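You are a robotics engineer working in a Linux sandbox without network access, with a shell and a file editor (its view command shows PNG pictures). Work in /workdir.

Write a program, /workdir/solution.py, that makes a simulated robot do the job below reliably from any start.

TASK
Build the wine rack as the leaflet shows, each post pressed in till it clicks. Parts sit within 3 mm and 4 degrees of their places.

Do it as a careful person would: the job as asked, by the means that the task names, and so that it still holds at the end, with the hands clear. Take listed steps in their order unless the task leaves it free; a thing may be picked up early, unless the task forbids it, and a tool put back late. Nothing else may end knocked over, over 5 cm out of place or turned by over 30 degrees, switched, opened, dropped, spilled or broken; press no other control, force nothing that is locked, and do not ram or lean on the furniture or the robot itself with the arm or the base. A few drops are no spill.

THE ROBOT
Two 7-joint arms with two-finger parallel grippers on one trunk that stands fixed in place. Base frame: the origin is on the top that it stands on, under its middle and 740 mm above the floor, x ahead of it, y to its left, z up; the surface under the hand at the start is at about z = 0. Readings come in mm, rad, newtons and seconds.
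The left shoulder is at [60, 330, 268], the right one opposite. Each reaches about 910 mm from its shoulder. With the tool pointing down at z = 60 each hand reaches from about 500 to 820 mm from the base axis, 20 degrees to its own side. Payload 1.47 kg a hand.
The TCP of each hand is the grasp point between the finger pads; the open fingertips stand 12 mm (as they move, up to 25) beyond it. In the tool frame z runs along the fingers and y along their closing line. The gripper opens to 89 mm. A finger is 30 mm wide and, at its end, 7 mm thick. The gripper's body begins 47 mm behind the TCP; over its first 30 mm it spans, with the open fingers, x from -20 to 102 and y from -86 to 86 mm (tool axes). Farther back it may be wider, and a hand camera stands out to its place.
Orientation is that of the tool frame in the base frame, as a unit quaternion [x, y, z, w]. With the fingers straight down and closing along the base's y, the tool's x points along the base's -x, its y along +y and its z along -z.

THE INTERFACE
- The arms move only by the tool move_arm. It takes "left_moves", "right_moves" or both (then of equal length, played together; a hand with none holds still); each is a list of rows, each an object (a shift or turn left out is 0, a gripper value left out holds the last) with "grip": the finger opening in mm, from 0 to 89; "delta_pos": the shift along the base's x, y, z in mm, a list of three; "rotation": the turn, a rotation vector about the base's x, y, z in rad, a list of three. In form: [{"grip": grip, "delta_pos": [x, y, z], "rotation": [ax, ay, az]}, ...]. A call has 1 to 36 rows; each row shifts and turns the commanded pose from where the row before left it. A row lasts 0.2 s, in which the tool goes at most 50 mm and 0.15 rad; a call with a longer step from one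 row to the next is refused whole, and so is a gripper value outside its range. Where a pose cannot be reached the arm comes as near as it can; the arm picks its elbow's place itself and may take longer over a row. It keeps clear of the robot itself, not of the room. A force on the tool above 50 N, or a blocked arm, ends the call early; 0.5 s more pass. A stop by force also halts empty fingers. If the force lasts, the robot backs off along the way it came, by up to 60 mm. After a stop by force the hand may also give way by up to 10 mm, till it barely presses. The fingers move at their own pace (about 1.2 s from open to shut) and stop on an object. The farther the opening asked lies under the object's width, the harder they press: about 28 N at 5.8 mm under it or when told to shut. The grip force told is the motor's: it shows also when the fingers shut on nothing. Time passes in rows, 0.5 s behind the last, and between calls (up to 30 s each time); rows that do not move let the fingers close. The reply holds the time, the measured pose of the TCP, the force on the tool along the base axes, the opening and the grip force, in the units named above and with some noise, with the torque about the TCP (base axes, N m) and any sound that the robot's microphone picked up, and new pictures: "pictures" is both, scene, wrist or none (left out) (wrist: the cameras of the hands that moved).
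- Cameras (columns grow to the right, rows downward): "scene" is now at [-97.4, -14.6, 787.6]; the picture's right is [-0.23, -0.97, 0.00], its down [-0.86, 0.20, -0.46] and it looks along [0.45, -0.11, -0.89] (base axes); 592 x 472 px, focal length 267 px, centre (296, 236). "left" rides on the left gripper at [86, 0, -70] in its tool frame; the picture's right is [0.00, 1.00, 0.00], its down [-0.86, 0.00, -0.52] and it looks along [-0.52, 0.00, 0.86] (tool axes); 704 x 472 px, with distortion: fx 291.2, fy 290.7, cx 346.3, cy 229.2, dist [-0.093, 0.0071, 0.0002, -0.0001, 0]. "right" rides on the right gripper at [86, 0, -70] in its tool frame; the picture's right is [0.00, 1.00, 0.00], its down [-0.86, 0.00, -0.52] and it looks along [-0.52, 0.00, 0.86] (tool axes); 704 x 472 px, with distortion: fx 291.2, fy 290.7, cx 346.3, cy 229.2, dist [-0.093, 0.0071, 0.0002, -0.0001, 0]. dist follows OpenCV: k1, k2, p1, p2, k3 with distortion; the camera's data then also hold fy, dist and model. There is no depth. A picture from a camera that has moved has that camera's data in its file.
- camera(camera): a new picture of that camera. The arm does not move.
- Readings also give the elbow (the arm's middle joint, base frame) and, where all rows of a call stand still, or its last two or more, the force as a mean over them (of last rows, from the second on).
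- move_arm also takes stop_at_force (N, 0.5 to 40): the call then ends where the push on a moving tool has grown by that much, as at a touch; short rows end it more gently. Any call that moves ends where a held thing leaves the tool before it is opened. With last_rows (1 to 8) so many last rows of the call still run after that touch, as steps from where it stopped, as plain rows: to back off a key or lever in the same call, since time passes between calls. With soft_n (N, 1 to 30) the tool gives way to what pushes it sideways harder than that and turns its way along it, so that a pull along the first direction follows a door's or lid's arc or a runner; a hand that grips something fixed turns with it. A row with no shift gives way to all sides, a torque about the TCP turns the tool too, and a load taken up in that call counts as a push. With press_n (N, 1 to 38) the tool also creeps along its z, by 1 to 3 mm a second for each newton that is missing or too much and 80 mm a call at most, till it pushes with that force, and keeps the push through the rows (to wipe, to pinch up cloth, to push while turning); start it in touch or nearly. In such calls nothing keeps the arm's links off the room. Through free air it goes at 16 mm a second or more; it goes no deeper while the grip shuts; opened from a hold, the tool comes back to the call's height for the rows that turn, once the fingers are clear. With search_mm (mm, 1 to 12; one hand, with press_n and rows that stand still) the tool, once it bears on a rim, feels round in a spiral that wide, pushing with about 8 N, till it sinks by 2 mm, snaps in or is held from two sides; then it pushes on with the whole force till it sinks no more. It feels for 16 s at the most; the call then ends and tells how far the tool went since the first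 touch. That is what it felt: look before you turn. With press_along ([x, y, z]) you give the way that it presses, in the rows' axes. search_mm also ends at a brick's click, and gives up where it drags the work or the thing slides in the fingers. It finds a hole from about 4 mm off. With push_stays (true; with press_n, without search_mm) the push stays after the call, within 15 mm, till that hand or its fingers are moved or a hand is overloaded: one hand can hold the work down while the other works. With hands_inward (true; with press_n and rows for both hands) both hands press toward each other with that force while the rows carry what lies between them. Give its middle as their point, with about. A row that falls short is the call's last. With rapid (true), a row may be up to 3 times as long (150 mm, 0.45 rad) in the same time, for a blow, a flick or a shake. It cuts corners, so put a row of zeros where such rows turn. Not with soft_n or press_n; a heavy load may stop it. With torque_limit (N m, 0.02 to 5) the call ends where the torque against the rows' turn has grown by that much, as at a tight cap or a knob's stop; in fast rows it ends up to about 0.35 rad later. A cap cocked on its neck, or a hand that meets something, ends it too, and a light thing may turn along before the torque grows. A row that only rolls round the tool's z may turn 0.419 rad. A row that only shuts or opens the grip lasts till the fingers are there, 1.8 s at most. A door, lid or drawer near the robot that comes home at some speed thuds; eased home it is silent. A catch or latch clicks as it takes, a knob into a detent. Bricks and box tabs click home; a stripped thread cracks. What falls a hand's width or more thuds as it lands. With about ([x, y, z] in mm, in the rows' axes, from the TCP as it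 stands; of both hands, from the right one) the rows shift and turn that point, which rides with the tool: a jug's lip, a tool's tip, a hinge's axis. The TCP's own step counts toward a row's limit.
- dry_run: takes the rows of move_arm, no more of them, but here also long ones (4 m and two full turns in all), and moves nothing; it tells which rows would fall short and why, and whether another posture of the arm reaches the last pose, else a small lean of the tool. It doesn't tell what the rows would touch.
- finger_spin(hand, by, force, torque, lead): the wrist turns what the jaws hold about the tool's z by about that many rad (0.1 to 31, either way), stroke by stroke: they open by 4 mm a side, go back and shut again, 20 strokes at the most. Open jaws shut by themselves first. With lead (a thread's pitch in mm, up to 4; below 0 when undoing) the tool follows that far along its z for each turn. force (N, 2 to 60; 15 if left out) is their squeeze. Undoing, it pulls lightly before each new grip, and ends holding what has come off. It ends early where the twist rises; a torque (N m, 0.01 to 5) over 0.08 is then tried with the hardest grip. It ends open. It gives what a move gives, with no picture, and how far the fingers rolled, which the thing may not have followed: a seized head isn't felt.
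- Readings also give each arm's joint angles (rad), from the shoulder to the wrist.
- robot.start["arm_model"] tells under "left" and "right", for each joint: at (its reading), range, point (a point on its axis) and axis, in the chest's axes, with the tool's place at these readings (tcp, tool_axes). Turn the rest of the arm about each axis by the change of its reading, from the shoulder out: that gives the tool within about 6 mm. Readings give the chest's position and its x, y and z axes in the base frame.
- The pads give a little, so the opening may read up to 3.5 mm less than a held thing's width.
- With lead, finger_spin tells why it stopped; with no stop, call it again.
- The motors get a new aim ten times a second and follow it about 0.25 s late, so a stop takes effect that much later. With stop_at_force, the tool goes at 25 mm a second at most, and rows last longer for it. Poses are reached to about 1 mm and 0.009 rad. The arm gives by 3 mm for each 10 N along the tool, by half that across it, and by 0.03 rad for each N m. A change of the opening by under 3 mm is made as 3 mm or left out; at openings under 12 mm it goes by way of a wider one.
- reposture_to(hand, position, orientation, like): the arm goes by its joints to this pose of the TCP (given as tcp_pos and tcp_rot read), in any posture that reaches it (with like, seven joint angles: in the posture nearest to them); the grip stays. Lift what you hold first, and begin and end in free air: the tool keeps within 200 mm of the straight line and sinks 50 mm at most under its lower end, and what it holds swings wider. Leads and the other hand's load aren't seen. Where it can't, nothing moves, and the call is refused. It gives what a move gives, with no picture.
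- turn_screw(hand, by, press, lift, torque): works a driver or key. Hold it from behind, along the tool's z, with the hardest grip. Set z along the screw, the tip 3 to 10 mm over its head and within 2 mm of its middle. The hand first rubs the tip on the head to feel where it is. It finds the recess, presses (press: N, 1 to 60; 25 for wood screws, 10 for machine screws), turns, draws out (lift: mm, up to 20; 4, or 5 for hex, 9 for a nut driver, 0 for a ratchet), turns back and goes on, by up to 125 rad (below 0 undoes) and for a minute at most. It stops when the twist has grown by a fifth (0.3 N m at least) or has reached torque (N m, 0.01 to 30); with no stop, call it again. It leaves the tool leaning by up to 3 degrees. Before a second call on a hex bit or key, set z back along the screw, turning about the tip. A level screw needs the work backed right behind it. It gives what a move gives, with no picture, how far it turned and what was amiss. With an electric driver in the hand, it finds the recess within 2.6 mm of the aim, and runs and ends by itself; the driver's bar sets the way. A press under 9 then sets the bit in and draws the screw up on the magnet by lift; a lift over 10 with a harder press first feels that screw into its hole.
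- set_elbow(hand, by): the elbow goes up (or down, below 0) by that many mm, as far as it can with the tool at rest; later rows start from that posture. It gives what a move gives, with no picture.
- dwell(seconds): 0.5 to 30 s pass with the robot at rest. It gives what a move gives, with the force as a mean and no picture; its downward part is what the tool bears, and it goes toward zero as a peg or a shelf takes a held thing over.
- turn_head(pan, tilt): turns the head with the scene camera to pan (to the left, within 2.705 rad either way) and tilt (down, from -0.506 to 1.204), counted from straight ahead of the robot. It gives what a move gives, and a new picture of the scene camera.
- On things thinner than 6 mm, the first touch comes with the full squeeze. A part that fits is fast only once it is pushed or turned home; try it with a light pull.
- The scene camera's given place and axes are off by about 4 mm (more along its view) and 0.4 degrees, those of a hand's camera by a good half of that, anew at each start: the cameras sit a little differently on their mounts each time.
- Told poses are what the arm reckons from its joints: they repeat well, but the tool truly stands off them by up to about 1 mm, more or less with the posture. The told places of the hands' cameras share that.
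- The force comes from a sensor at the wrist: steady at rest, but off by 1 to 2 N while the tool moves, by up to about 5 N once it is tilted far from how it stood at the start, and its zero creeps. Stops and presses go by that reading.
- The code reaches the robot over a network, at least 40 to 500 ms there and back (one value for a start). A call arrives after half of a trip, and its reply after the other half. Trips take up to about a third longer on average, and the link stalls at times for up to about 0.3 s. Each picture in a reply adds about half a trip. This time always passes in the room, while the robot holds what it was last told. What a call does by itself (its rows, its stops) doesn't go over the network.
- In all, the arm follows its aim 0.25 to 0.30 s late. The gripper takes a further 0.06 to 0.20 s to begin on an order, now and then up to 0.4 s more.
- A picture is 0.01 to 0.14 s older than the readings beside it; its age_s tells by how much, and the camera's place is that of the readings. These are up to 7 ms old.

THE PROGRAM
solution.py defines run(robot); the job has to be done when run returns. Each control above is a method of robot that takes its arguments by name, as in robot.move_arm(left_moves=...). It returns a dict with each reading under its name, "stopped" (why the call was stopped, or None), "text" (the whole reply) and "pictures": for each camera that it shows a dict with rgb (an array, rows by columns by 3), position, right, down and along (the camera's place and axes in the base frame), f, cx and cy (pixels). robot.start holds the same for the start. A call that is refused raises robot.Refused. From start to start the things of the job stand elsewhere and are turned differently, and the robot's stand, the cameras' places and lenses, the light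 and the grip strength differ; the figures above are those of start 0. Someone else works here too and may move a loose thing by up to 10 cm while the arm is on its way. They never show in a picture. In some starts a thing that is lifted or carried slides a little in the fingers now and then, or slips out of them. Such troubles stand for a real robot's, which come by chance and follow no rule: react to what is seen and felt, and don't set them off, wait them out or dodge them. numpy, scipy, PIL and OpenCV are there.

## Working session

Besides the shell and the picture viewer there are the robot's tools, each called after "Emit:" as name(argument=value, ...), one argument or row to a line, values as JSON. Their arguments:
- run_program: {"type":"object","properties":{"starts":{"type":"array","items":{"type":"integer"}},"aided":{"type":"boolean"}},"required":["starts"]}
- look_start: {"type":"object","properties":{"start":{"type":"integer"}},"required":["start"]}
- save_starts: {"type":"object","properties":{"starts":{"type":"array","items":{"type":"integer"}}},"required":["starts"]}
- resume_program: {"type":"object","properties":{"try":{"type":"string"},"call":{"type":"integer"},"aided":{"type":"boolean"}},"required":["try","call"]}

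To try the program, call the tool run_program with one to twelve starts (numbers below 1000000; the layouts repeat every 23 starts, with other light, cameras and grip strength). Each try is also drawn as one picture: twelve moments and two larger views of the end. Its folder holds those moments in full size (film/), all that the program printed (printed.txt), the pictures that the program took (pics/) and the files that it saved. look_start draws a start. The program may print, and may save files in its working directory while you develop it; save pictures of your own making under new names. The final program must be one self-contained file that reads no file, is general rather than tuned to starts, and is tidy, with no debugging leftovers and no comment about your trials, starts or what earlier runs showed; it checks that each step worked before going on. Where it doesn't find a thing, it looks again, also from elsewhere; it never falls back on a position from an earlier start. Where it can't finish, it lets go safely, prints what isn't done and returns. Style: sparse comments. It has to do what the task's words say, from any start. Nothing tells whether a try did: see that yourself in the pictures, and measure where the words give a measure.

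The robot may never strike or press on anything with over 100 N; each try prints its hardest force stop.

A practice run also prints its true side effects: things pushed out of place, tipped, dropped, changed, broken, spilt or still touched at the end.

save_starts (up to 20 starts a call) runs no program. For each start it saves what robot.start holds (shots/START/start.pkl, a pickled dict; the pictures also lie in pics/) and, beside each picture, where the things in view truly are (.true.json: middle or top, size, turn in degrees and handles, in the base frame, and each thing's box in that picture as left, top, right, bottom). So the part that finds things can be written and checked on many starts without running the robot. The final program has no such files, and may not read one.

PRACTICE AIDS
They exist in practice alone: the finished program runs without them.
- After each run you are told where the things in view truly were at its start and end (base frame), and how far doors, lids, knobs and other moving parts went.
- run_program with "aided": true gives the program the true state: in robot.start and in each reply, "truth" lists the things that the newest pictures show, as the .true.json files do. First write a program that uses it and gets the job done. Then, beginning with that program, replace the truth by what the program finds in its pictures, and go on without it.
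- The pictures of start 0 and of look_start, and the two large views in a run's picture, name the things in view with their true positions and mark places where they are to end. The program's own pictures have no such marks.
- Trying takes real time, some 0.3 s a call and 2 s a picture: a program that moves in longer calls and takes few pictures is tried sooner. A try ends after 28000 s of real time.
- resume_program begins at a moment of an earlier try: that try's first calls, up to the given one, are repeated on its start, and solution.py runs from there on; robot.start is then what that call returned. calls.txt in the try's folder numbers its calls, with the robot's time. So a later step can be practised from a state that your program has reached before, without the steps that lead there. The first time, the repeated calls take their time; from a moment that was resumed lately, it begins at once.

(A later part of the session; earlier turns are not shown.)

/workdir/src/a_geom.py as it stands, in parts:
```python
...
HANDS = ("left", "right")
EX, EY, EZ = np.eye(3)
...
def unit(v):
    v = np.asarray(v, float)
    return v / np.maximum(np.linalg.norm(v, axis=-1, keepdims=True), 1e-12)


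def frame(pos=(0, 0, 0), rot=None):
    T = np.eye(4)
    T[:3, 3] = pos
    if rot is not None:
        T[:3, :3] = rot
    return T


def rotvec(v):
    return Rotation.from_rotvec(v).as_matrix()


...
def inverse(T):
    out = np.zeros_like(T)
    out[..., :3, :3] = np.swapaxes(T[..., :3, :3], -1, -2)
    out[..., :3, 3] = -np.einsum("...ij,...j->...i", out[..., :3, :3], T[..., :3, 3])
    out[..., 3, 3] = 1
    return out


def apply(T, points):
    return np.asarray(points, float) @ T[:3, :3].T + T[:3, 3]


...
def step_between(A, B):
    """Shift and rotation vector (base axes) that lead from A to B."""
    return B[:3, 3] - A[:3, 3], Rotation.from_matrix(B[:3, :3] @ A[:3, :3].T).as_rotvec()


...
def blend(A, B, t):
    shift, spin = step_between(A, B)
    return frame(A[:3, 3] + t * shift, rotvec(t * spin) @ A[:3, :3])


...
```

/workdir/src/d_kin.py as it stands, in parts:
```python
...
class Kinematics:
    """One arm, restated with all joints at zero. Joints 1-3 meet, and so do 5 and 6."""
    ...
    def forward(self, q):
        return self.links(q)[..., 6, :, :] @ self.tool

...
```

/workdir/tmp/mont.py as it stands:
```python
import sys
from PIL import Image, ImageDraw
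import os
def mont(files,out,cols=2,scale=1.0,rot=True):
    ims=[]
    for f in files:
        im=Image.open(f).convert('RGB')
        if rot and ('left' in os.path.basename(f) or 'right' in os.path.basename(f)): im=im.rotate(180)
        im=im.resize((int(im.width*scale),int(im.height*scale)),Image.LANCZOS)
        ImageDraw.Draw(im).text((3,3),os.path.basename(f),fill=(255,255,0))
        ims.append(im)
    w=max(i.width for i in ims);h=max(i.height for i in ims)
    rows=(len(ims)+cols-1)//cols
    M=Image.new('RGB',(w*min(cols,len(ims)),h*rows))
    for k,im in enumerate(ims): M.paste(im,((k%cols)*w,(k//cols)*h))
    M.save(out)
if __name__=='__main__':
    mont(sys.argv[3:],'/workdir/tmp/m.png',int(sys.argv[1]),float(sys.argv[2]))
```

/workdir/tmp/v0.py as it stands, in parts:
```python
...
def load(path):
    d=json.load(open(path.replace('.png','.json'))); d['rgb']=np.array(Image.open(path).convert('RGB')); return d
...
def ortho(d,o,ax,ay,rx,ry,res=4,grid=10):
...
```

View /workdir/tmp/m.png

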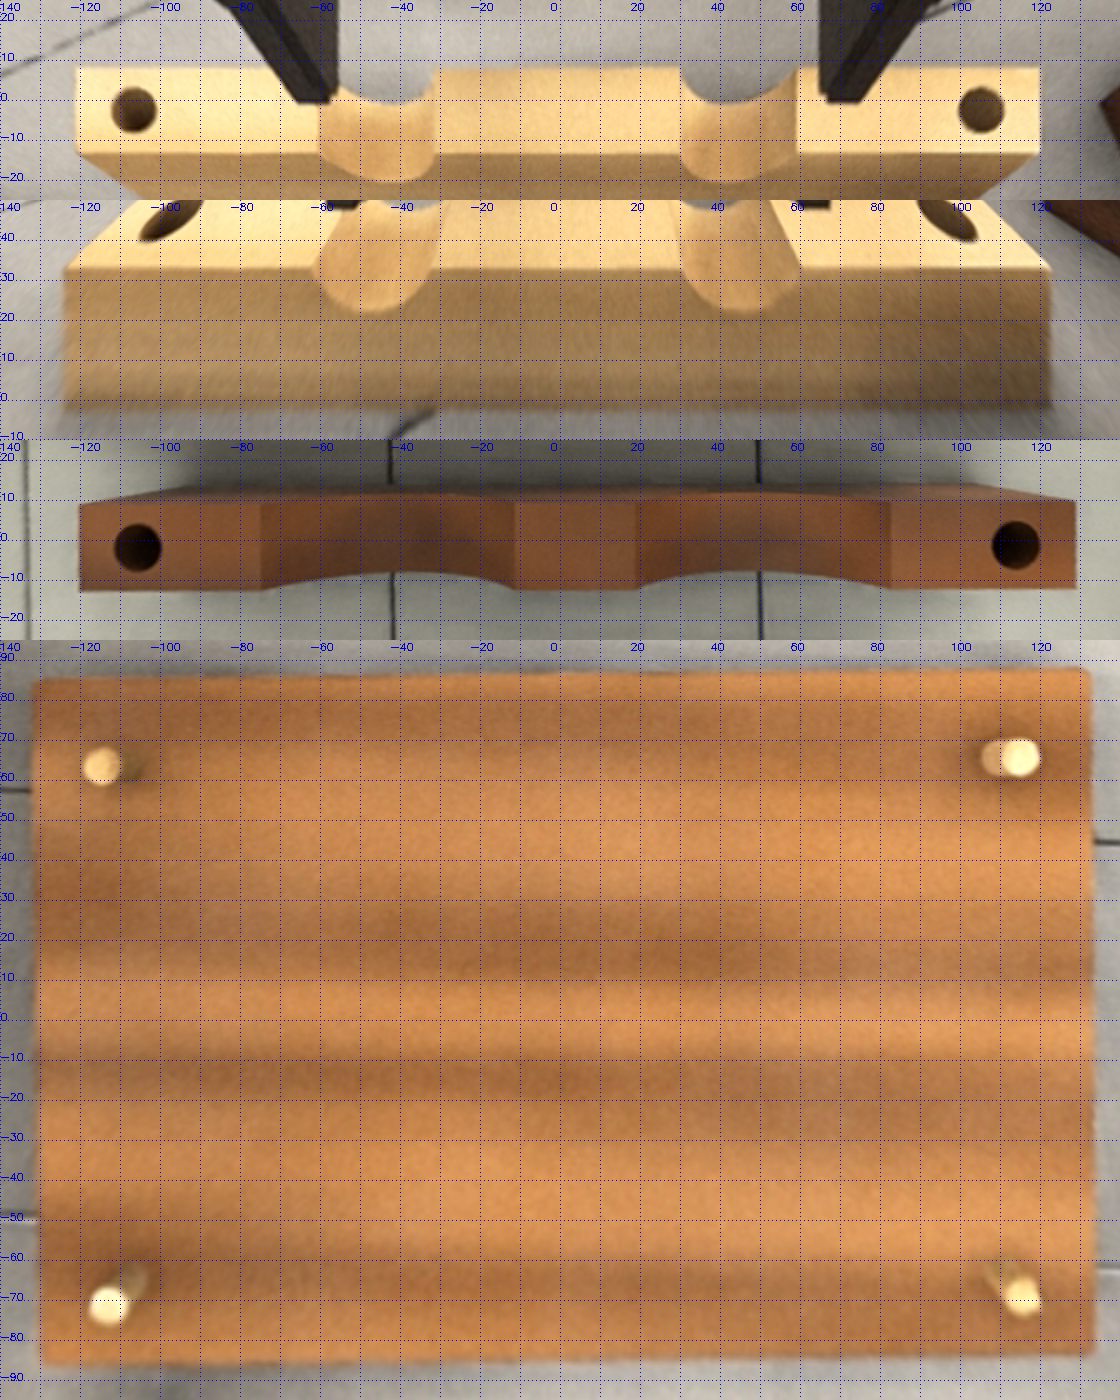

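```bash
cd /workdir/runs/005_start1; head -12 calls.txt | tr '\n' ';'; cd pics; python3 /workdir/tmp/mont.py 3 0.8 001_scene.png 002_scene.png 093_scene.png; cp /workdir/tmp/m.png /workdir/tmp/m2.png
cat > /workdir/tmp/a.py <<'E'
from v0 import *
P='/workdir/runs/005_start1/pics/'
z=np.array([0,0,1.]);x=np.array([1.,0,0])
out=[]
for f in ['008','022','027','029']:
    d=load(P+f+'_right.png')
    out.append(ortho(d,[400,120,300],x,z,(-110,110),(-40,190),res=2,grid=20))
Image.fromarray(np.hstack(out)).save('/workdir/tmp/m.png')
E
cd /workdir/tmp; python3 a.py
```

```text
1 1.9 s turn_head;2 4.6 s turn_head;3 6.6 s turn_head;4 7.8 s reposture_to;5 11.4 s reposture_to;6 12.3 s move_arm;7 12.4 s camera;8 12.6 s camera;9 14.3 s move_arm;10 14.4 s camera;11 14.5 s camera;12 16.2 s move_arm;
```

View /workdir/tmp/m2.png

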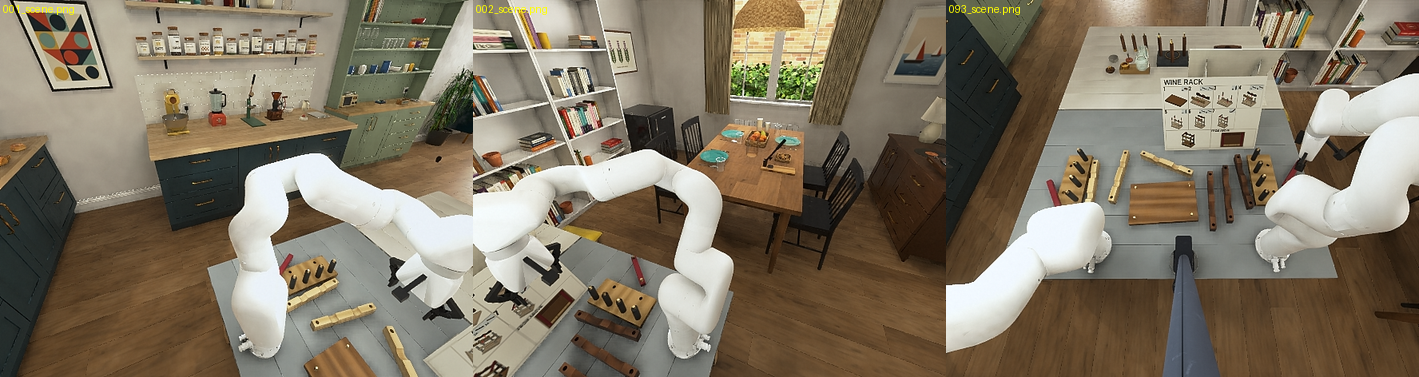

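View /workdir/tmp/m.png

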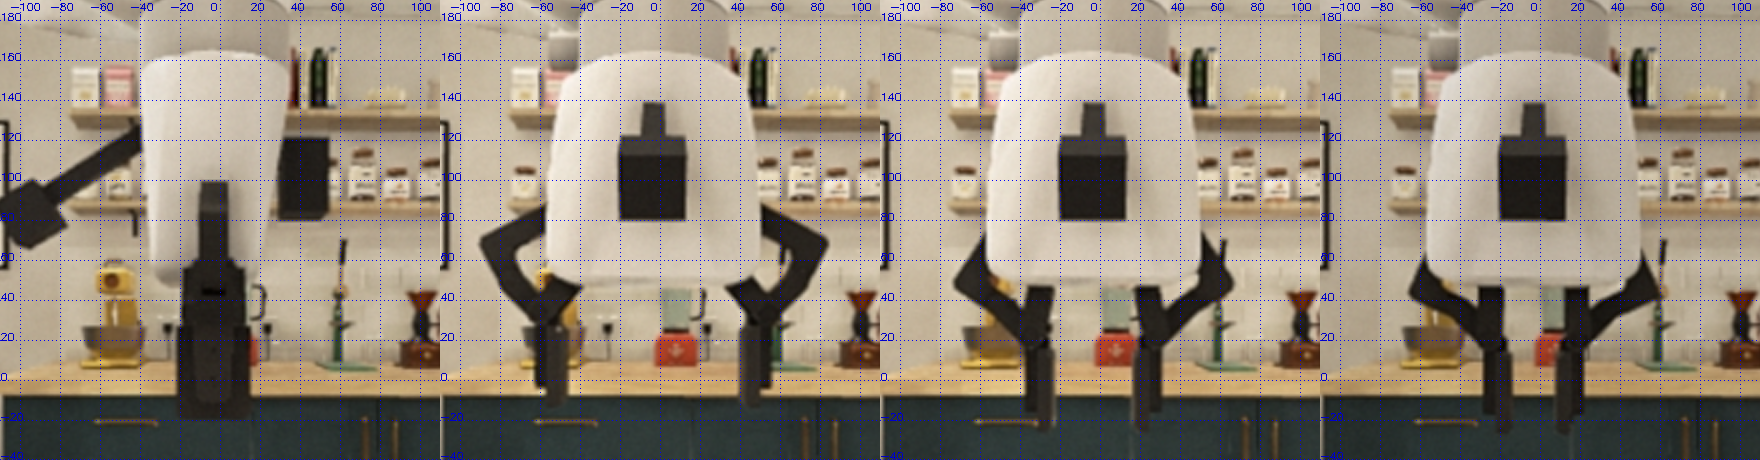

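```bash
cd /workdir; cat > tmp/a.py <<'E'
import sys; sys.path.insert(0,'/workdir/src')
from d_kin import *
import pickle,time,re
np.set_printoptions(precision=2,suppress=True,linewidth=160)
d=pickle.load(open('/workdir/shots/1/start.pkl','rb'))
chest=frame(d['chest position'],np.array(d['chest axes']).T)
K={h:Kinematics(d['arm_model'][h],chest) for h in HANDS}
q={h:np.array(d[h+'_joint angles']) for h in HANDS}
L=open('runs/005_start1/printed.txt').read().split('\n'); t0=6.6
for i,l in enumerate(L):
    m=re.search(r'None ([\d.]+) \[',l)
    if not m: continue
    t=float(m.group(1))
    if l.startswith('REP'):
        h='left' if ' left ' in l else 'right'
        g=np.array(re.search(r'got \[(.*?)\]',L[i+1]).group(1).split(),float)
        s=np.linspace(0,1,41)[:,None]; P=K[h].forward(q[h]+(g-q[h])*s)[:,:3,3]
        a,b=P[0],P[-1]; u=np.clip((P-a)@(b-a)/max((b-a)@(b-a),1e-9),0,1)
        print(h,'dt %.1f maxdq %.2f dev %.0f dev_t %.0f sink %.0f len %.0f'%(t-t0,np.abs(g-q[h]).max(),np.linalg.norm(P-a-u[:,None]*(b-a),axis=1).max(),np.linalg.norm(P-a-s*(b-a),axis=1).max(),min(a[2],b[2])-P[:,2].min(),np.linalg.norm(np.diff(P,axis=0),axis=1).sum()),g-q[h])
        q[h]=g
    t0=t
E
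python3 tmp/a.py
```

```text
left dt 1.2 maxdq 0.15 dev 3 dev_t 3 sink 0 len 88 [ 0.06  0.02  0.11 -0.15  0.04  0.15  0.15]
right dt 3.6 maxdq 2.51 dev 243 dev_t 251 sink 0 len 598 [ 0.44  0.23 -0.81 -0.23 -1.95 -2.51  0.67]
left dt 2.8 maxdq 1.47 dev 2 dev_t 2 sink 0 len 4 [-0.43 -0.01  0.37  0.    0.11 -0.    1.47]
right dt 2.6 maxdq 1.46 dev 150 dev_t 151 sink 26 len 669 [-1.46  0.67 -0.33 -0.15 -0.46 -0.39  1.4 ]
left dt 2.3 maxdq 1.29 dev 9 dev_t 9 sink 0 len 190 [ 0.65 -0.12 -0.36  0.33  0.11  0.01 -1.29]
left dt 6.5 maxdq 4.89 dev 2 dev_t 3 sink 0 len 5 [-0.45  0.01  0.65 -0.06 -0.16  0.05  4.89]
left dt 4.0 maxdq 2.54 dev 270 dev_t 271 sink 0 len 635 [-0.72  0.02  0.24 -0.03 -2.54 -2.35 -0.77]
left dt 3.4 maxdq 2.12 dev 223 dev_t 224 sink 0 len 511 [ 1.49 -0.35 -0.87  0.37  2.12  2.04 -0.44]
left dt 3.4 maxdq 2.15 dev 226 dev_t 248 sink 0 len 608 [-2.15  0.25  1.67 -0.44 -2.15 -2.   -1.82]
left dt 4.4 maxdq 3.00 dev 269 dev_t 321 sink 0 len 879 [ 1.56 -0.12 -1.62  0.01  3.    2.5  -1.26]
left dt 4.2 maxdq 2.56 dev 258 dev_t 261 sink 7 len 645 [-0.71  0.96  1.46 -0.03  2.05 -2.56  1.12]
left dt 4.4 maxdq 3.06 dev 264 dev_t 271 sink 0 len 629 [-0.51  0.21 -0.13 -0.15 -3.06  2.14 -1.9 ]
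left dt 6.7 maxdq 5.03 dev 147 dev_t 147 sink 0 len 397 [-0.79 -1.05  1.08 -0.28  0.81  0.05  5.03]
left dt 5.7 maxdq 3.66 dev 447 dev_t 449 sink 0 len 1258 [ 2.34  0.1  -3.34  0.62  2.28 -2.17 -3.66]
left dt 2.5 maxdq 1.35 dev 11 dev_t 11 sink 0 len 57 [ 0.71 -0.16 -0.81 -0.4   0.06 -0.24  1.35]
left dt 4.4 maxdq 2.51 dev 298 dev_t 298 sink 4 len 746 [-1.78  0.17  1.57  0.5  -2.51  2.3  -2.45]
left dt 1.6 maxdq 0.38 dev 13 dev_t 14 sink 0 len 171 [-0.38 -0.09 -0.17  0.17 -0.13 -0.09 -0.09]
left dt 1.8 maxdq 0.70 dev 35 dev_t 35 sink 0 len 277 [ 0.27 -0.43 -0.24 -0.53 -0.45  0.7  -0.18]
right dt 4.9 maxdq 3.11 dev 549 dev_t 553 sink 2 len 1462 [ 0.5  -0.28  2.15  0.22  3.11  2.74 -1.86]
right dt 6.3 maxdq 4.70 dev 89 dev_t 89 sink 0 len 180 [-1.66 -0.5   1.64 -0.18  0.02  0.21  4.7 ]
right dt 4.3 maxdq 2.98 dev 90 dev_t 90 sink 0 len 183 [ 2.23  0.21 -2.12  0.58 -0.21 -0.76 -2.98]
right dt 3.2 maxdq 2.04 dev 29 dev_t 52 sink 24 len 139 [-1.66  0.51  1.73 -0.16 -0.4   0.17 -2.04]
right dt 6.2 maxdq 4.62 dev 20 dev_t 24 sink 0 len 167 [-0.42 -0.33  0.52 -0.45  0.05  0.62  4.62]
right dt 2.8 maxdq 1.53 dev 31 dev_t 39 sink 0 len 297 [ 0.99 -0.38 -1.53  0.88  0.32 -0.5   0.18]
right dt 2.6 maxdq 1.39 dev 19 dev_t 22 sink 0 len 167 [-1.39 -0.42  0.56 -0.12  0.59  0.43  0.34]
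right dt 2.0 maxdq 0.93 dev 14 dev_t 14 sink 0 len 196 [-0.93  0.15  0.43 -0.15  0.12 -0.2   0.1 ]
right dt 3.4 maxdq 2.15 dev 117 dev_t 117 sink 0 len 241 [ 2.15  0.31 -2.1   0.38 -1.35 -0.68 -2.06]
right dt 2.5 maxdq 1.36 dev 23 dev_t 23 sink 0 len 46 [-0.82  0.22  0.97 -0.19  0.4   0.25  1.36]
```

```bash
cd /workdir; cat > tmp/a.py <<'E'
import sys; sys.path.insert(0,'/workdir/src')
from d_kin import *
import pickle,time,re
np.set_printoptions(precision=2,suppress=True,linewidth=160)
def mount(r,h,p):
    T=frame(r[h+'_tcp_pos'],Rotation.from_quat(r[h+'_tcp_rot']).as_matrix())
    C=frame(p['position'],Rotation.from_matrix(np.array([p['right'],p['down'],p['along']]).T).as_matrix())
    M=inverse(T)@C; return np.r_[M[:3,3],np.degrees(Rotation.from_matrix(M[:3,:3]@np.array([[0,-1,0],[1,0,0],[0,0,1]]).T).as_rotvec())]
S=pickle.load(open('runs/005_start1/shots.pkl','rb'))
print(S[0][1].keys())
for h in HANDS:
    A=np.array([mount(l,h,r['pictures'][h]) for hh,r,l in S if hh==h]); print(h,A.mean(0),A.std(0))
for s in range(0,23,2):
    d=pickle.load(open(f'/workdir/shots/{s}/start.pkl','rb'))
    print(s,[mount(d,h,d['pictures'][h]) for h in HANDS],[ (d['pictures'][h]['f'],d['pictures'][h]['cx'],d['pictures'][h]['cy'],d['pictures'][h]['dist'][0],d['pictures'][h]['rgb'].shape[:2]) for h in HANDS][0])
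E
python3 tmp/a.py
```

```text
dict_keys(['stopped', 'text', 'taken', 'pictures'])
left [ 86.06   0.8  -69.63   0.02 -31.11  -0.03] [0.14 0.21 0.24 0.06 0.09 0.05]
right [ 85.39   1.19 -69.38   0.   -31.06  -0.01] [0.18 0.17 0.1  0.1  0.08 0.06]
0 [array([ 86.2 ,   0.9 , -69.4 ,   0.1 , -31.15,   0.03]), array([ 85.5 ,   0.9 , -69.4 ,   0.06, -31.16,  -0.01])] (291.2, 346.3, 229.2, np.float64(-0.093), (472, 704))
2 [array([ 86.1 ,   1.  , -69.7 ,   0.02, -31.16,  -0.03]), array([ 85.3 ,   1.  , -69.1 ,   0.01, -31.15,   0.  ])] (291.2, 346.3, 229.2, np.float64(-0.093), (472, 704))
4 [array([ 86.2 ,   0.7 , -69.8 ,   0.01, -31.13,  -0.05]), array([ 85.2 ,   0.9 , -69.4 ,   0.01, -31.14,  -0.08])] (291.2, 346.3, 229.2, np.float64(-0.093), (472, 704))
6 [array([ 86.  ,   0.54, -69.7 ,   0.05, -31.1 ,  -0.15]), array([ 85.3 ,   1.3 , -69.4 ,   0.03, -31.1 ,  -0.14])] (291.2, 346.3, 229.2, np.float64(-0.093), (472, 704))
8 [array([ 85.8 ,   1.  , -69.7 ,  -0.09, -31.17,  -0.11]), array([ 85.5 ,   1.  , -69.4 ,  -0.11, -31.25,  -0.13])] (291.2, 346.3, 229.2, np.float64(-0.093), (472, 704))
10 [array([ 86.24,   1.2 , -69.43,   0.07, -31.19,  -0.05]), array([ 85.2 ,   1.  , -69.3 ,   0.04, -31.12,  -0.09])] (291.2, 346.3, 229.2, np.float64(-0.093), (472, 704))
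12 [array([ 86.1 ,   0.8 , -69.7 ,  -0.  , -31.05,  -0.07]), array([ 85.5 ,   0.8 , -68.9 ,  -0.02, -31.13,  -0.07])] (291.2, 346.3, 229.2, np.float64(-0.093), (472, 704))
14 [array([ 86.2 ,   0.74, -69.5 ,  -0.03, -31.23,  -0.  ]), array([ 85.36,   1.  , -69.67,  -0.04, -31.15,   0.06])] (291.2, 346.3, 229.2, np.float64(-0.093), (472, 704))
16 [array([ 85.9 ,   0.7 , -69.4 ,   0.07, -31.16,   0.08]), array([ 85.5 ,   1.14, -69.5 ,   0.06, -31.16,   0.03])] (291.2, 346.3, 229.2, np.float64(-0.093), (472, 704))
18 [array([ 85.8 ,   0.73, -69.5 ,  -0.01, -31.09,  -0.06]), array([ 85.4 ,   0.84, -69.3 ,   0.05, -31.07,  -0.04])] (291.2, 346.3, 229.2, np.float64(-0.093), (472, 704))
20 [array([ 86.  ,   0.7 , -69.7 ,  -0.05, -31.15,   0.07]), array([ 85.6 ,   1.  , -69.4 ,  -0.02, -31.23,   0.03])] (291.2, 346.3, 229.2, np.float64(-0.093), (472, 704))
22 [array([ 86.2 ,   0.7 , -69.8 ,   0.03, -30.98,  -0.14]), array([ 85.3 ,   1.6 , -69.4 ,   0.05, -31.02,  -0.14])] (291.2, 346.3, 229.2, np.float64(-0.093), (472, 704))
```

```bash
cd /workdir/src; cat > b_shapes.py <<'E'
from a_geom import *  # DEV


# ---------------------------------------------------------------- shapes (mm)

PEG_X, PEG_Y, PEG_R, PEG_LENGTH, HOLE_R = 110.0, 65.0, 5.0, 16.0, 6.0
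BOARD, RAIL_HEIGHT, POST_BODY, WIDTH = 20.0, 36.0, 62.0, 22.0
TIER = RAIL_HEIGHT + POST_BODY
HOLDER_SOCKETS = (-97.5, -32.5, 32.5, 97.5)
SIGNS = (-1, 1)


def box(centre, half, rot=np.eye(3), round_=False):
    """A solid as rows: centre, three axes, half sizes, and a flag for a cylinder along z."""
    return np.vstack([centre, np.asarray(rot).T, half, [round_, 0, 0]]).astype(float)


def span(x, y, z):
    low, high = np.sort([x, y, z]).T
    return box((low + high) / 2, (high - low) / 2)


def placed(T, solids):
    """Solids (n, 6, 3) carried by one frame or by a stack of frames."""
    out = np.broadcast_to(solids, T.shape[:-2] + solids.shape).copy()
    out[..., :4, :] = solids[:, :4] @ np.swapaxes(T[..., None, :3, :3], -1, -2)
    out[..., 0, :] += T[..., None, :3, 3]
    return out


def grown(solids, by):
    out = solids.copy()
    out[..., 4, :] += by
    return out


def lowest(solids):
    return solids[..., 0, 2] - (np.abs(solids[..., 1:4, 2]) * solids[..., 4, :]).sum(-1)


def highest(solids):
    return 2 * solids[..., 0, 2] - lowest(solids)


class Shape:
    """Sharp edges, round sides, points on the faces and solids of a part, about its own middle."""

    def __init__(self, colour):
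        self.colour = colour
        self.edges, self.sides, self.skin, self.solids = [], [], [], []

    def edge(self, points, tangents, face_a, face_b, weight):
        rows = np.broadcast_arrays(points, tangents, face_a, face_b, np.full(3, float(weight)))
        self.edges.append(np.stack(rows, 1))

    def line(self, a, b, face_a, face_b, weight=1.0, step=5.0):
        a, b = np.array(a, float), np.array(b, float)
        count = max(1, round((np.linalg.norm(b - a) - 3) / step))
        t = (np.arange(count)[:, None] + 0.5) / count
        self.edge(a + t * (b - a), unit(b - a), face_a, face_b, weight)

    def ring(self, centre, radius, up, outward, weight=1.0, count=16):
        angle = np.arange(count) * 2 * np.pi / count
        radial = np.stack([np.cos(angle), np.sin(angle), 0 * angle], 1)
        self.edge(centre + radius * radial, np.cross(EZ, radial), up * EZ, outward * radial, weight)

    def rod(self, x, y, z, radius, weight=1.0, step=3.0):
        self.solids.append(box([x, y, np.mean(z)], [radius, radius, abs(z[1] - z[0]) / 2], round_=True))
        self.sides += [[x, y, h, radius, weight] for h in np.arange(min(z) + 2, max(z) - 1.9, step)]

    def peg(self, x, y, foot, up):
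        self.rod(x, y, (foot, foot + up * PEG_LENGTH), PEG_R, 1.5, 2.0)
        self.ring([x, y, foot + up * (PEG_LENGTH - 0.5)], PEG_R - 0.4, up, 1, 1.0)

    def slab(self, x, y, z, weight=1.0, step=5.0, skip=()):
        limits = np.array([x, y, z], float)
        for along in range(3):
            i, j = [k for k in range(3) if k != along]
            for si, sj in itertools.product((0, 1), repeat=2):
                if (along, sj) in skip:
                    continue
                ends = np.zeros((2, 3))
                ends[:, along], ends[:, i], ends[:, j] = limits[along], limits[i, si], limits[j, sj]
                self.line(*ends, SIGNS[si] * np.eye(3)[i], SIGNS[sj] * np.eye(3)[j], weight, step)
        self.solids.append(span(x, y, z))

    def paint(self, xs, ys, zs, normal):
        self.skin += [[point, normal] for point in itertools.product(xs, ys, zs)]

    def finish(self):
        self.edges = np.concatenate(self.edges)
        self.sides = np.array(self.sides, float).reshape(-1, 5)
        self.skin, self.solids = np.array(self.skin, float), np.array(self.solids)
        low = (self.solids[:, 0] - self.solids[:, 4]).min(0)
        high = (self.solids[:, 0] + self.solids[:, 4]).max(0)
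        self.half = (high - low) / 2
        return self


def base_shape(length=135.0, width=88.0):
    shape = Shape("base")
    shape.slab((-length, length), (-width, width), (-18, 2), 0.5, 7.0)
    for sx, sy in itertools.product(SIGNS, SIGNS):
        shape.peg(sx * PEG_X, sy * PEG_Y, 2, 1)
    shape.paint(np.linspace(-125, 125, 9), np.linspace(-78, 78, 6), [2], EZ)
    return shape.finish()


def rail_shape(colour, notch, depth, middle=47.0):
    shape, top, side = Shape(colour), RAIL_HEIGHT / 2, WIDTH / 2
    shape.slab((-125, 125), (-side, side), (-top, top), skip=[(0, 1)])
    shape.solids = [span((-125, 125), (-side, side), (-top, top - depth))]
    inner, outer = middle - notch, middle + notch
    for x in ((-125, -outer), (-inner, inner), (outer, 125)):
        shape.solids.append(span(x, (-side, side), (top - depth - 2, top)))
        for s in SIGNS:
            shape.line([x[0], s * side, top], [x[1], s * side, top], s * EY, EZ)
    radius = (notch ** 2 + depth ** 2) / (2 * depth)
    opening = math.asin(notch / radius)
    angle = np.linspace(-0.85, 0.85, round(notch / 2))[:, None] * opening
    inward = -np.sin(angle) * EX + np.cos(angle) * EZ
    for s, t in itertools.product(SIGNS, SIGNS):
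        x = s * middle + t * notch
        wall = -t * math.sin(opening) * EX + math.cos(opening) * EZ
        shape.line([x, -side, top], [x, side, top], wall, EZ, step=2.5)
        centre = np.array([s * middle, t * side, top - depth + radius])
        shape.edge(centre - radius * inward, np.cross(inward, EY), t * EY, inward, 1.0)
        shape.ring([s * PEG_X, 0, t * top], HOLE_R, t, -1, 1.5, 20)
    xs = np.linspace(-120, 120, 25)
    shape.paint([-120, -95, -85, -8, 0, 8, 85, 95, 120], [-5, 5], [top], EZ)
    shape.paint(xs[np.abs(np.abs(xs) - PEG_X) > 8], [0], [-top], -EZ)
    for s in SIGNS:
        shape.paint(xs, [s * side], [-4], s * EY)
    return shape.finish()


def post_shape():
    shape = Shape("black")
    shape.rod(0, 0, (-POST_BODY / 2, POST_BODY / 2), WIDTH / 2)
    for s in SIGNS:
        shape.ring([0, 0, s * (POST_BODY / 2 - 0.4)], WIDTH / 2 - 0.3, s, 1, 1.0, 24)
        shape.peg(0, 0, s * POST_BODY / 2, s)
    for angle in np.arange(8) * np.pi / 4:
        out = np.array([math.cos(angle), math.sin(angle), 0])
        shape.paint([out[0] * 10], [out[1] * 10], np.linspace(-26, 26, 7), out)
    return shape.finish()


def bar_shape():
    shape, side = Shape("red"), WIDTH / 2
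    shape.slab((-80, 80), (-side + 0.3, side - 0.3), (0.3, 15.7), step=4.0)
    xs = np.linspace(-50, 50, 11)
    for s in SIGNS:
        shape.peg(s * PEG_Y, 0, 0, -1)
        shape.paint(xs, [s * side], [8], s * EY)
        shape.paint(xs, [-5, 5], [8 + 8 * s], s * EZ)
    return shape.finish()


def holder_shape(length=125.0, inner=-20.0, outer=80.0, offset=60.0):
    """The block that the posts come in; its x axis runs under their row."""
    shape = Shape("ochre")
    shape.slab((-length, length), (inner, outer), (-10, 10), 0.6, 7.0)
    for s in SIGNS:
        shape.ring([s * PEG_Y, offset, 10], HOLE_R, 1, -1)
    shape.paint(np.linspace(-115, 115, 11), [22, 40, 70], [10], EZ)
    return shape.finish()


SHAPES = {"base": base_shape(), "neck rail": rail_shape("pine", 15.5, 11.0),
          "bottle rail": rail_shape("walnut", 31.5, 13.0), "post": post_shape(),
          "top bar": bar_shape(), "holder": holder_shape()}


def fingertip(opening):
    """How far the fingertips stand beyond the TCP."""
    return math.sqrt(55.0 ** 2 - (opening / 2 - 9) ** 2) - 30


def gripper_solids(opening):
    """Fingers first (six solids), then the body, the camera and the wrist."""
    tip, inside = fingertip(opening), opening / 2
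    knuckle = np.array([np.interp(opening, [22, 40, 60, 89], v) for v in ([55, 64, 73, 81], [-44, -50, -58, -69])])
    root = np.array([inside + 10, tip - 46])
    along = unit(knuckle - root)
    solids = []
    for s in SIGNS:
        solids.append(span((-15.5, 15.5), (s * inside, s * (inside + 7.5)), (tip - 10, tip)))
        solids.append(span((-15.5, 15.5), (s * inside, s * (inside + 13)), (tip - 42, tip - 10)))
        solids.append(span((-17, 17), (s * inside, s * (inside + 16)), (-60, tip - 42)))
    for s in SIGNS:
        middle = (root + knuckle) / 2
        rot = np.array([[1, 0, 0], [0, s * along[0], -along[1]], [0, along[1], s * along[0]]])
        solids.append(box([0, s * middle[0], middle[1]], [10, np.linalg.norm(knuckle - root) / 2 + 5, 8], rot))
        solids.append(span((-8, 8), (s * 45, s * (knuckle[0] + 7)), (-92, knuckle[1])))
    solids += [span((-24, 31), (-52, 52), (-80, -47)), span((-36, 38), (-52, 52), (-160, -80)),
               span((38, 80), (-6, 6), (-125, -88)), span((72, 114), (-16, 16), (-100, -54)),
               span((-42, 42), (-42, 42), (-215, -160))]
    return np.array(solids)


class Part:
    def __init__(self, kind, pose):
        self.kind, self.shape, self.pose = kind, SHAPES[kind], pose

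    @property
    def solids(self):
        return placed(self.pose, self.shape.solids)

    @property
    def position(self):
        return self.pose[:3, 3]
E
cat > c_vision.py <<'E'
from b_shapes import *  # DEV


# ---------------------------------------------------------------- pictures

def hidden(eye, points, solids):
    """Which points have a solid between them and the eye."""
    if not len(solids) or not len(points):
        return np.zeros(len(points), bool)
    middle = points.mean(0)
    ray, radius = middle - eye, np.linalg.norm(points - middle, axis=1).max()
    t = np.clip((solids[:, 0] - eye) @ ray / (ray @ ray), 0, 1)
    off = np.linalg.norm(solids[:, 0] - eye - t[:, None] * ray, axis=1)
    solids = solids[off < radius + np.linalg.norm(solids[:, 4], axis=1)]
    axes, half = solids[:, 1:4], solids[:, None, 4]
    origin = np.einsum("kij,kj->ki", axes, eye - solids[:, 0])[:, None]
    way = (points - eye) @ np.swapaxes(axes, 1, 2)
    way[np.abs(way) < 1e-9] = 1e-9
    a, b = (-half - origin) / way, (half - origin) / way
    enter, leave = np.minimum(a, b).max(-1), np.maximum(a, b).min(-1)
    rod = solids[:, 5, 0] > 0
    o, w = origin[rod, :, :2], way[rod, :, :2]
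    ww, ow = (w * w).sum(-1), (o * w).sum(-1)
    root = np.sqrt(np.maximum(ow ** 2 - ww * ((o * o).sum(-1) - half[rod, :, 0] ** 2), 0))
    enter[rod], leave[rod] = np.maximum(enter[rod], (-ow - root) / ww), np.minimum(leave[rod], (-ow + root) / ww)
    return ((enter < leave) & (enter < 1) & (leave > 0)).any(0)


class Lens:
    """What is learnt about one hand camera: where it sits on the tool and how far off that is told."""

    def __init__(self):
        self.mount, self.count, self.error, self.white = np.eye(4), 0, np.eye(4), None

    def note(self, mount):
        self.count += 1
        self.mount = blend(self.mount, mount, 1 / self.count)


class View:
    def __init__(self, picture, lens, tool, opening):
        axes = np.array([picture["right"], picture["down"], picture["along"]]).T
        self.told = frame(picture["position"], Rotation.from_matrix(axes).as_matrix())
        self.lens = lens
        lens.note(inverse(tool) @ self.told)
        self.tool = self.told @ inverse(lens.mount)
        self.focal = np.array([picture["f"], picture.get("fy", picture["f"])])
        self.centre = np.array([picture["cx"], picture["cy"]])
        self.dist = np.array(picture.get("dist", np.zeros(5)), float)
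        self.image = cv2.GaussianBlur(np.asarray(picture["rgb"], np.float32), (0, 0), 0.7)
        self.size = np.array(self.image.shape[1::-1])
        self.fingers = placed(self.tool, gripper_solids(opening)[:11])
        self.blockers = np.zeros((0, 6, 3))
        self.labels = None

    @property
    def pose(self):
        return self.told @ self.lens.error

    def pixels(self, local):
        depth = np.maximum(local[..., 2], 1.0)
        x, y = np.clip(local[..., 0] / depth, -2, 2), np.clip(local[..., 1] / depth, -2, 2)
        k1, k2, p1, p2, k3 = self.dist
        r2 = x * x + y * y
        scale = 1 + r2 * (k1 + r2 * (k2 + r2 * k3))
        return np.stack([x * scale + 2 * p1 * x * y + p2 * (r2 + 2 * x * x),
                         y * scale + p1 * (r2 + 2 * y * y) + 2 * p2 * x * y], -1) * self.focal + self.centre

    def project(self, points):
        return self.pixels(apply(inverse(self.pose), points))

    def inside(self, pixels, margin=4):
        return ((pixels > margin) & (pixels < self.size - 1 - margin)).all(-1)

    def sees(self, points, solids=()):
        seen = self.inside(self.project(points))
        blockers = np.concatenate([grown(self.fingers, 1.0), self.blockers, *solids])
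        seen[seen] = ~hidden(self.pose[:3, 3], points[seen], blockers)
        return seen

    def sample(self, image, pixels, how=cv2.INTER_LINEAR):
        grid = pixels.astype(np.float32)
        return cv2.remap(image, grid[..., 0], grid[..., 1], how, borderMode=cv2.BORDER_REPLICATE)


# ---------------------------------------------------------------- fitting shapes to edges

def outline(view, shape, pose, others):
    """Points (part frame) of the edges that this view should show, with tangents and weights."""
    eye = apply(inverse(pose), view.pose[:3, 3])
    points, tangents, face_a, face_b, weights = np.moveaxis(shape.edges, 1, 0)
    sight = unit(eye - points)
    facing = np.stack([(face_a * sight).sum(1), (face_b * sight).sum(1)])
    keep = (facing.max(0) > 0.1) & (np.abs(facing.min(0) - 0.06) > 0.06)
    points, tangents, weights = [points[keep]], [tangents[keep]], [weights[keep, 0]]
    toward = (eye - shape.sides[:, :3]) * [1, 1, 0]
    ratio = shape.sides[:, 3:4] / np.maximum(np.linalg.norm(toward, axis=1, keepdims=True), 1e-6)
    keep = ratio[:, 0] < 0.5
    sides, toward, ratio = shape.sides[keep], unit(toward[keep]), ratio[keep]
    for s in SIGNS:
        points.append(sides[:, :3] + sides[:, 3:4] * (ratio * toward + s * np.sqrt(1 - ratio ** 2) * np.cross(EZ, toward)))
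        tangents.append(np.tile(EZ, (len(sides), 1)))
        weights.append(sides[:, 4])
    points, tangents, weights = np.concatenate(points), np.concatenate(tangents), np.concatenate(weights)
    own = placed(pose, grown(shape.solids, -0.9))
    seen = view.sees(apply(pose, points), [own, others])
    return points[seen], tangents[seen], weights[seen]


class Matches:
    """The picture's edges nearest to a shape's outline, searched across the outline."""

    def __init__(self, view, shape, pose, others, reach_mm, least_px=2.0):
        self.view = view
        self.points, tangents, self.weights = outline(view, shape, pose, others)
        self.expected = self.weights.copy()
        self.pixels = self.normals = np.zeros((0, 2))
        if not len(self.points):
            return
        to_camera = inverse(view.pose) @ pose
        local = apply(to_camera, self.points)
        pixels = view.pixels(local)
        along = unit(view.pixels(apply(to_camera, self.points + 0.2 * tangents)) - pixels)
        self.normals = along[:, ::-1] * [1, -1]
        reach = np.clip(reach_mm * view.focal[0] / np.linalg.norm(local, axis=1), least_px, 30)[:, None]
        steps = np.arange(-np.ceil(reach.max()) - 2, np.ceil(reach.max()) + 2.1, 0.5)
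        across = pixels[:, None] + steps[:, None] * self.normals[:, None]
        profile = sum(view.sample(view.image, across + k * along[:, None]) for k in (-1.2, 0, 1.2)) / 3
        change, steps = profile[:, 4:] - profile[:, :-4], steps[2:-2]
        level = cv2.blur(profile.mean(-1), (9, 1))[:, 2:-2] + 30
        slope = np.sqrt((change ** 2).mean(-1) + 3 * change.var(-1))
        strength = slope / level
        peak = np.zeros(slope.shape, bool)
        peak[:, 1:-1] = (slope[:, 1:-1] >= slope[:, 2:]) & (slope[:, 1:-1] > slope[:, :-2])
        score = peak * (np.abs(steps) <= reach) * np.minimum(strength, 0.25) * np.exp(-0.7 * (steps / reach) ** 2)
        rows, best = np.arange(len(score)), np.clip(score.argmax(1), 1, len(steps) - 2)
        a, b, c = slope[rows, best - 1], slope[rows, best], slope[rows, best + 1]
        offset = steps[best] + 0.25 * np.clip((a - c) / np.minimum(a - 2 * b + c, -1e-6), -1, 1)
        self.pixels = pixels + offset[:, None] * self.normals
        self.weights = self.weights * (score[rows, best] > 0) * np.clip((strength[rows, best] - 0.025) / 0.06, 0, 1)

    def linearise(self, pose):
        """Misfits (px) and their slopes for a twist of the part (base axes, about its middle) and of the lens."""
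        camera = self.view.pose
        world = apply(pose, self.points)
        local = apply(inverse(camera), world)
        pixels = self.view.pixels(local)
        misfit = ((pixels - self.pixels) * self.normals).sum(1)
        slope = np.stack([((self.view.pixels(local + 0.1 * e) - pixels) * self.normals).sum(1) * 10 for e in np.eye(3)], 1)
        in_base = slope @ camera[:3, :3].T
        return misfit, np.hstack([in_base, np.cross(world - pose[:3, 3], in_base)]), -np.hstack([slope, np.cross(local, slope)])

    def trust(self, misfit, scale):
        return self.weights / (1 + (misfit / scale) ** 2) ** 2


def twisted(pose, twist):
    return frame(pose[:3, 3] + twist[:3], rotvec(twist[3:]) @ pose[:3, :3])


def stiffness(shift, spin, axes=np.eye(3)):
    """Prior on a twist: standard deviations (mm, rad) along the given axes."""
    sigma = np.concatenate([np.broadcast_to(shift, 3), np.broadcast_to(spin, 3)])
    basis = np.kron(np.eye(2), axes)
    return basis @ np.diag(sigma ** -2.0) @ basis.T


ON_TABLE = stiffness([20, 20, 0.02], [2e-4, 2e-4, 0.3])
NO_SOLIDS = np.zeros((0, 6, 3))


class Fit:
    """A shape's pose refined against some views; `support` is the share of its outline that they show."""

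    def __init__(self, shape, pose, views, others=NO_SOLIDS, prior=ON_TABLE, reach=(6.0, 3.0, 1.0)):
        self.pose = pose
        for reach_mm in reach:
            matches = [Matches(view, shape, self.pose, others, reach_mm) for view in views]
            matches = [m for m in matches if len(m.points)]
            for scale in (0.8 + reach_mm, 0.8 + reach_mm / 2, 0.7 + reach_mm / 4):
                self.information = prior.copy()
                pull = prior @ np.concatenate(step_between(pose, self.pose))
                for match in matches:
                    misfit, slope, _ = match.linearise(self.pose)
                    weighted = slope.T * match.trust(misfit, scale)
                    self.information += weighted @ slope
                    pull += weighted @ misfit
                self.pose = twisted(self.pose, -np.linalg.solve(self.information, pull))
        self.seen = sum(match.expected.sum() for match in matches)
        found = sum(match.trust(match.linearise(self.pose)[0], 1.8).sum() for match in matches)
        self.support = found / max(self.seen, 1.0)


def calibrate(parts, views, solids_besides, priors):
    """Refines the parts' poses and the hand cameras' errors together."""
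    lenses = list({id(view.lens): view.lens for view in views}.values())
    starts = [part.pose for part in parts]
    lens_prior = stiffness(3.0, 0.006)
    size = 6 * (len(parts) + len(lenses))
    for reach_mm in (7.0, 5.0, 3.0, 2.0, 1.0):
        matches = [(i, Matches(view, part.shape, part.pose, solids_besides(part), reach_mm))
                   for i, part in enumerate(parts) for view in views]
        for scale in (0.8 + reach_mm, 0.8 + reach_mm / 2, 0.6 + reach_mm / 4):
            information, pull = np.zeros((size, size)), np.zeros(size)
            offsets = [step_between(start, part.pose) for start, part in zip(starts, parts)]
            offsets += [step_between(np.eye(4), lens.error) for lens in lenses]
            for i, (prior, offset) in enumerate(zip(priors + [lens_prior] * len(lenses), offsets)):
                information[6 * i:6 * i + 6, 6 * i:6 * i + 6] = prior
                pull[6 * i:6 * i + 6] = prior @ np.concatenate(offset)
            for i, match in matches:
                if len(match.points):
                    misfit, of_part, of_lens = match.linearise(parts[i].pose)
                    j = len(parts) + lenses.index(match.view.lens)
                    index = np.r_[6 * i:6 * i + 6, 6 * j:6 * j + 6]
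                    slope = np.hstack([of_part, of_lens])
                    weighted = slope.T * match.trust(misfit, scale)
                    information[np.ix_(index, index)] += weighted @ slope
                    pull[index] += weighted @ misfit
            step = -np.linalg.solve(information, pull).reshape(-1, 6)
            for part, twist in zip(parts, step):
                part.pose = twisted(part.pose, twist)
            for lens, twist in zip(lenses, step[len(parts):]):
                lens.error = lens.error @ twisted(np.eye(4), twist)
E
cat > ../tmp/dv.py <<'E'
import sys; sys.path.insert(0,'/workdir/src')
from c_vision import *
import pickle,json,time
from PIL import Image
np.set_printoptions(precision=2,suppress=True,linewidth=160)
def tcp(r,h): return frame(r[h+'_tcp_pos'],Rotation.from_quat(r[h+'_tcp_rot']).as_matrix())
def truth(s):
    th={}
    for c in ['scene','left','right']:
        for t in json.load(open(f'/workdir/shots/{s%23}/pics/000_{c}.true.json'))['things']: th[(t['name'],tuple(t['centre']))]=t
    parts=[]
    for t in th.values():
        k={'wine rack base':'base','rack post':'post'}.get(t['name'],t['name']); yaw=np.radians(t['yaw'])
        R=rotvec(EZ*yaw)
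        if k=='top bar': R=R@rotvec(EZ*np.pi/2)@rotvec(EX*np.radians(t['tilt']))
        p=Part(k,frame(t['centre'],R)); p.tilt=t['tilt']
        if k!='post': parts.append(p)
    ps=np.array([t['centre'] for t in th.values() if t['name']=='rack post']); x0=ps[:,0].min()
    for y,yaw in ((ps[:,1].max(),0),(ps[:,1].min(),np.pi)):
        parts.append(Part('holder',frame([x0+97.5,y,10],rotvec(EZ*yaw))))
        for i in range(4): parts.append(Part('post',frame([x0+65*i,y,51])))
    return parts
def besides(parts):
    return lambda p: np.concatenate([NO_SOLIDS]+[grown(o.solids,-.5) for o in parts if o is not p])
def draw(view,parts,k=2,rot=True,crop=None,others=None):
    im=cv2.resize(np.clip(view.image,0,255).astype(np.uint8),None,fx=k,fy=k,interpolation=cv2.INTER_CUBIC)
    for p in parts:
        m=Matches(view,p.shape,p.pose,besides(others or parts)(p),1.0)
        if not len(m.points): continue
        r=m.linearise(p.pose)[0]
        for u,e,w in zip(view.project(apply(p.pose,m.points)),r,m.weights):
            c=(0,255,0) if (abs(e)<.6 and w>.1) else (0,100,255) if (abs(e)<1.2 and w>.1) else (255,0,0)
            x,y=np.round((u+.5)*k-.5).astype(int); im[y:y+1+(k>2),x:x+1+(k>2)]=c
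            if k<=2: cv2.circle(im,(int(x),int(y)),1,c,-1)
    if rot: im=im[::-1,::-1]
    if crop: im=im[crop[1]*k:crop[3]*k,crop[0]*k:crop[2]*k]
    return np.ascontiguousarray(im)
def save(ims,cols=2,path='/workdir/tmp/m.png'):
    w=max(i.shape[1] for i in ims);h=max(i.shape[0] for i in ims)
    M=np.zeros((h*((len(ims)+cols-1)//cols),w*min(cols,len(ims)),3),np.uint8)
    for k,i in enumerate(ims): M[(k//cols)*h:(k//cols)*h+i.shape[0],(k%cols)*w:(k%cols)*w+i.shape[1]]=i
    Image.fromarray(M).save(path)
def show(T): return np.r_[T[:3,3],np.degrees(Rotation.from_matrix(T[:3,:3]).as_euler('ZYX'))]
E
cat > ../tmp/a.py <<'E'
from dv import *
S=pickle.load(open('/workdir/runs/005_start1/shots.pkl','rb'))[12:]
L={h:Lens() for h in HANDS}
V=[View(r['pictures'][h],L[h],tcp(l,h),l[h+'_gripper_width']) for h,r,l in S]
parts=truth(1)
use=[p for p in parts if p.kind not in('holder',) and not(p.kind=='top bar' and p.tilt==5)]
t=time.time()
calibrate(use,V,besides(parts),[ON_TABLE]*len(use)); print(time.time()-t)
for h in HANDS: print(h,show(L[h].error),show(L[h].mount@L[h].error))
for p in use:
    f=Fit(p.shape,p.pose,V,besides(parts)(p),stiffness(5,.05),reach=(1,1)); print(p.kind,show(p.pose),'free',show(f.pose)[2:],'%.2f'%f.support)
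pickle.dump((L,V,[(p.kind,p.pose) for p in parts]),open('/workdir/tmp/cal5.pkl','wb'))
save([draw(V[i],parts,2) for i in (9,20)],1)
E
cd ../tmp; python3 a.py
```

```text
2.7001688480377197
left [-1.25  1.02 -4.29  0.23 -0.09 -0.23] [ 87.43  -0.4  -73.8   90.23   0.03 -31.36]
right [-2.43 -1.04 -1.05 -0.16 -0.14  0.02] [ 86.75  -1.25 -69.75  89.92  -0.23 -31.07]
base [233.97  80.65  17.98  93.35  -0.     0.  ] free [17.36 93.35  0.07  0.04] 0.71
neck rail [ 414.2    73.25   18.01 -115.32   -0.      0.  ] free [  18.2  -115.31    0.      0.21] 0.90
bottle rail [ 241.51 -114.15   18.01  179.31    0.      0.  ] free [ 18.11 179.31   0.01   0.29] 0.79
neck rail [355.41 271.29  18.02  -7.44   0.     0.  ] free [18.16 -7.44  0.02  0.04] 0.91
bottle rail [ 272.68 -182.08   18.01   -0.67   -0.     -0.  ] free [18.1  -0.66 -0.02 -0.11] 0.77
neck rail [301.61 379.03  17.99   2.5    0.01   0.  ] free [17.91  2.52  0.11  0.08] 0.90
bottle rail [ 329.35 -254.9    18.02    5.42    0.     -0.  ] free [18.22  5.41  0.04 -0.32] 0.76
top bar [ 369.59 -478.51   16.01  141.94   -0.    180.  ] free [ 16.61 141.95  -0.29 178.54] 0.74
post [244.95 434.5   51.    22.15   0.     0.  ] free [50.01 22.24  0.08 -0.29] 0.74
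post [309.79 434.66  51.    -4.03   0.    -0.  ] free [50.31 -4.24  0.14 -0.06] 0.75
post [374.75 434.62  50.99  -0.49  -0.     0.  ] free [49.95 -1.33  0.2   0.1 ] 0.73
post [439.65 434.64  50.99   5.25  -0.    -0.  ] free [49.88  5.07  0.34 -0.24] 0.74
post [ 244.65 -315.56   51.      5.58   -0.      0.  ] free [50.42  5.5  -0.45 -1.33] 0.72
post [ 309.71 -315.25   51.     14.24    0.      0.  ] free [50.04 14.28  0.11 -0.02] 0.78
post [ 374.71 -315.24   51.     -1.32   -0.     -0.  ] free [49.99 -1.33  0.3  -0.26] 0.75
post [ 439.68 -315.35   50.99    1.56   -0.     -0.  ] free [49.94  1.7   0.15 -0.23] 0.75
```

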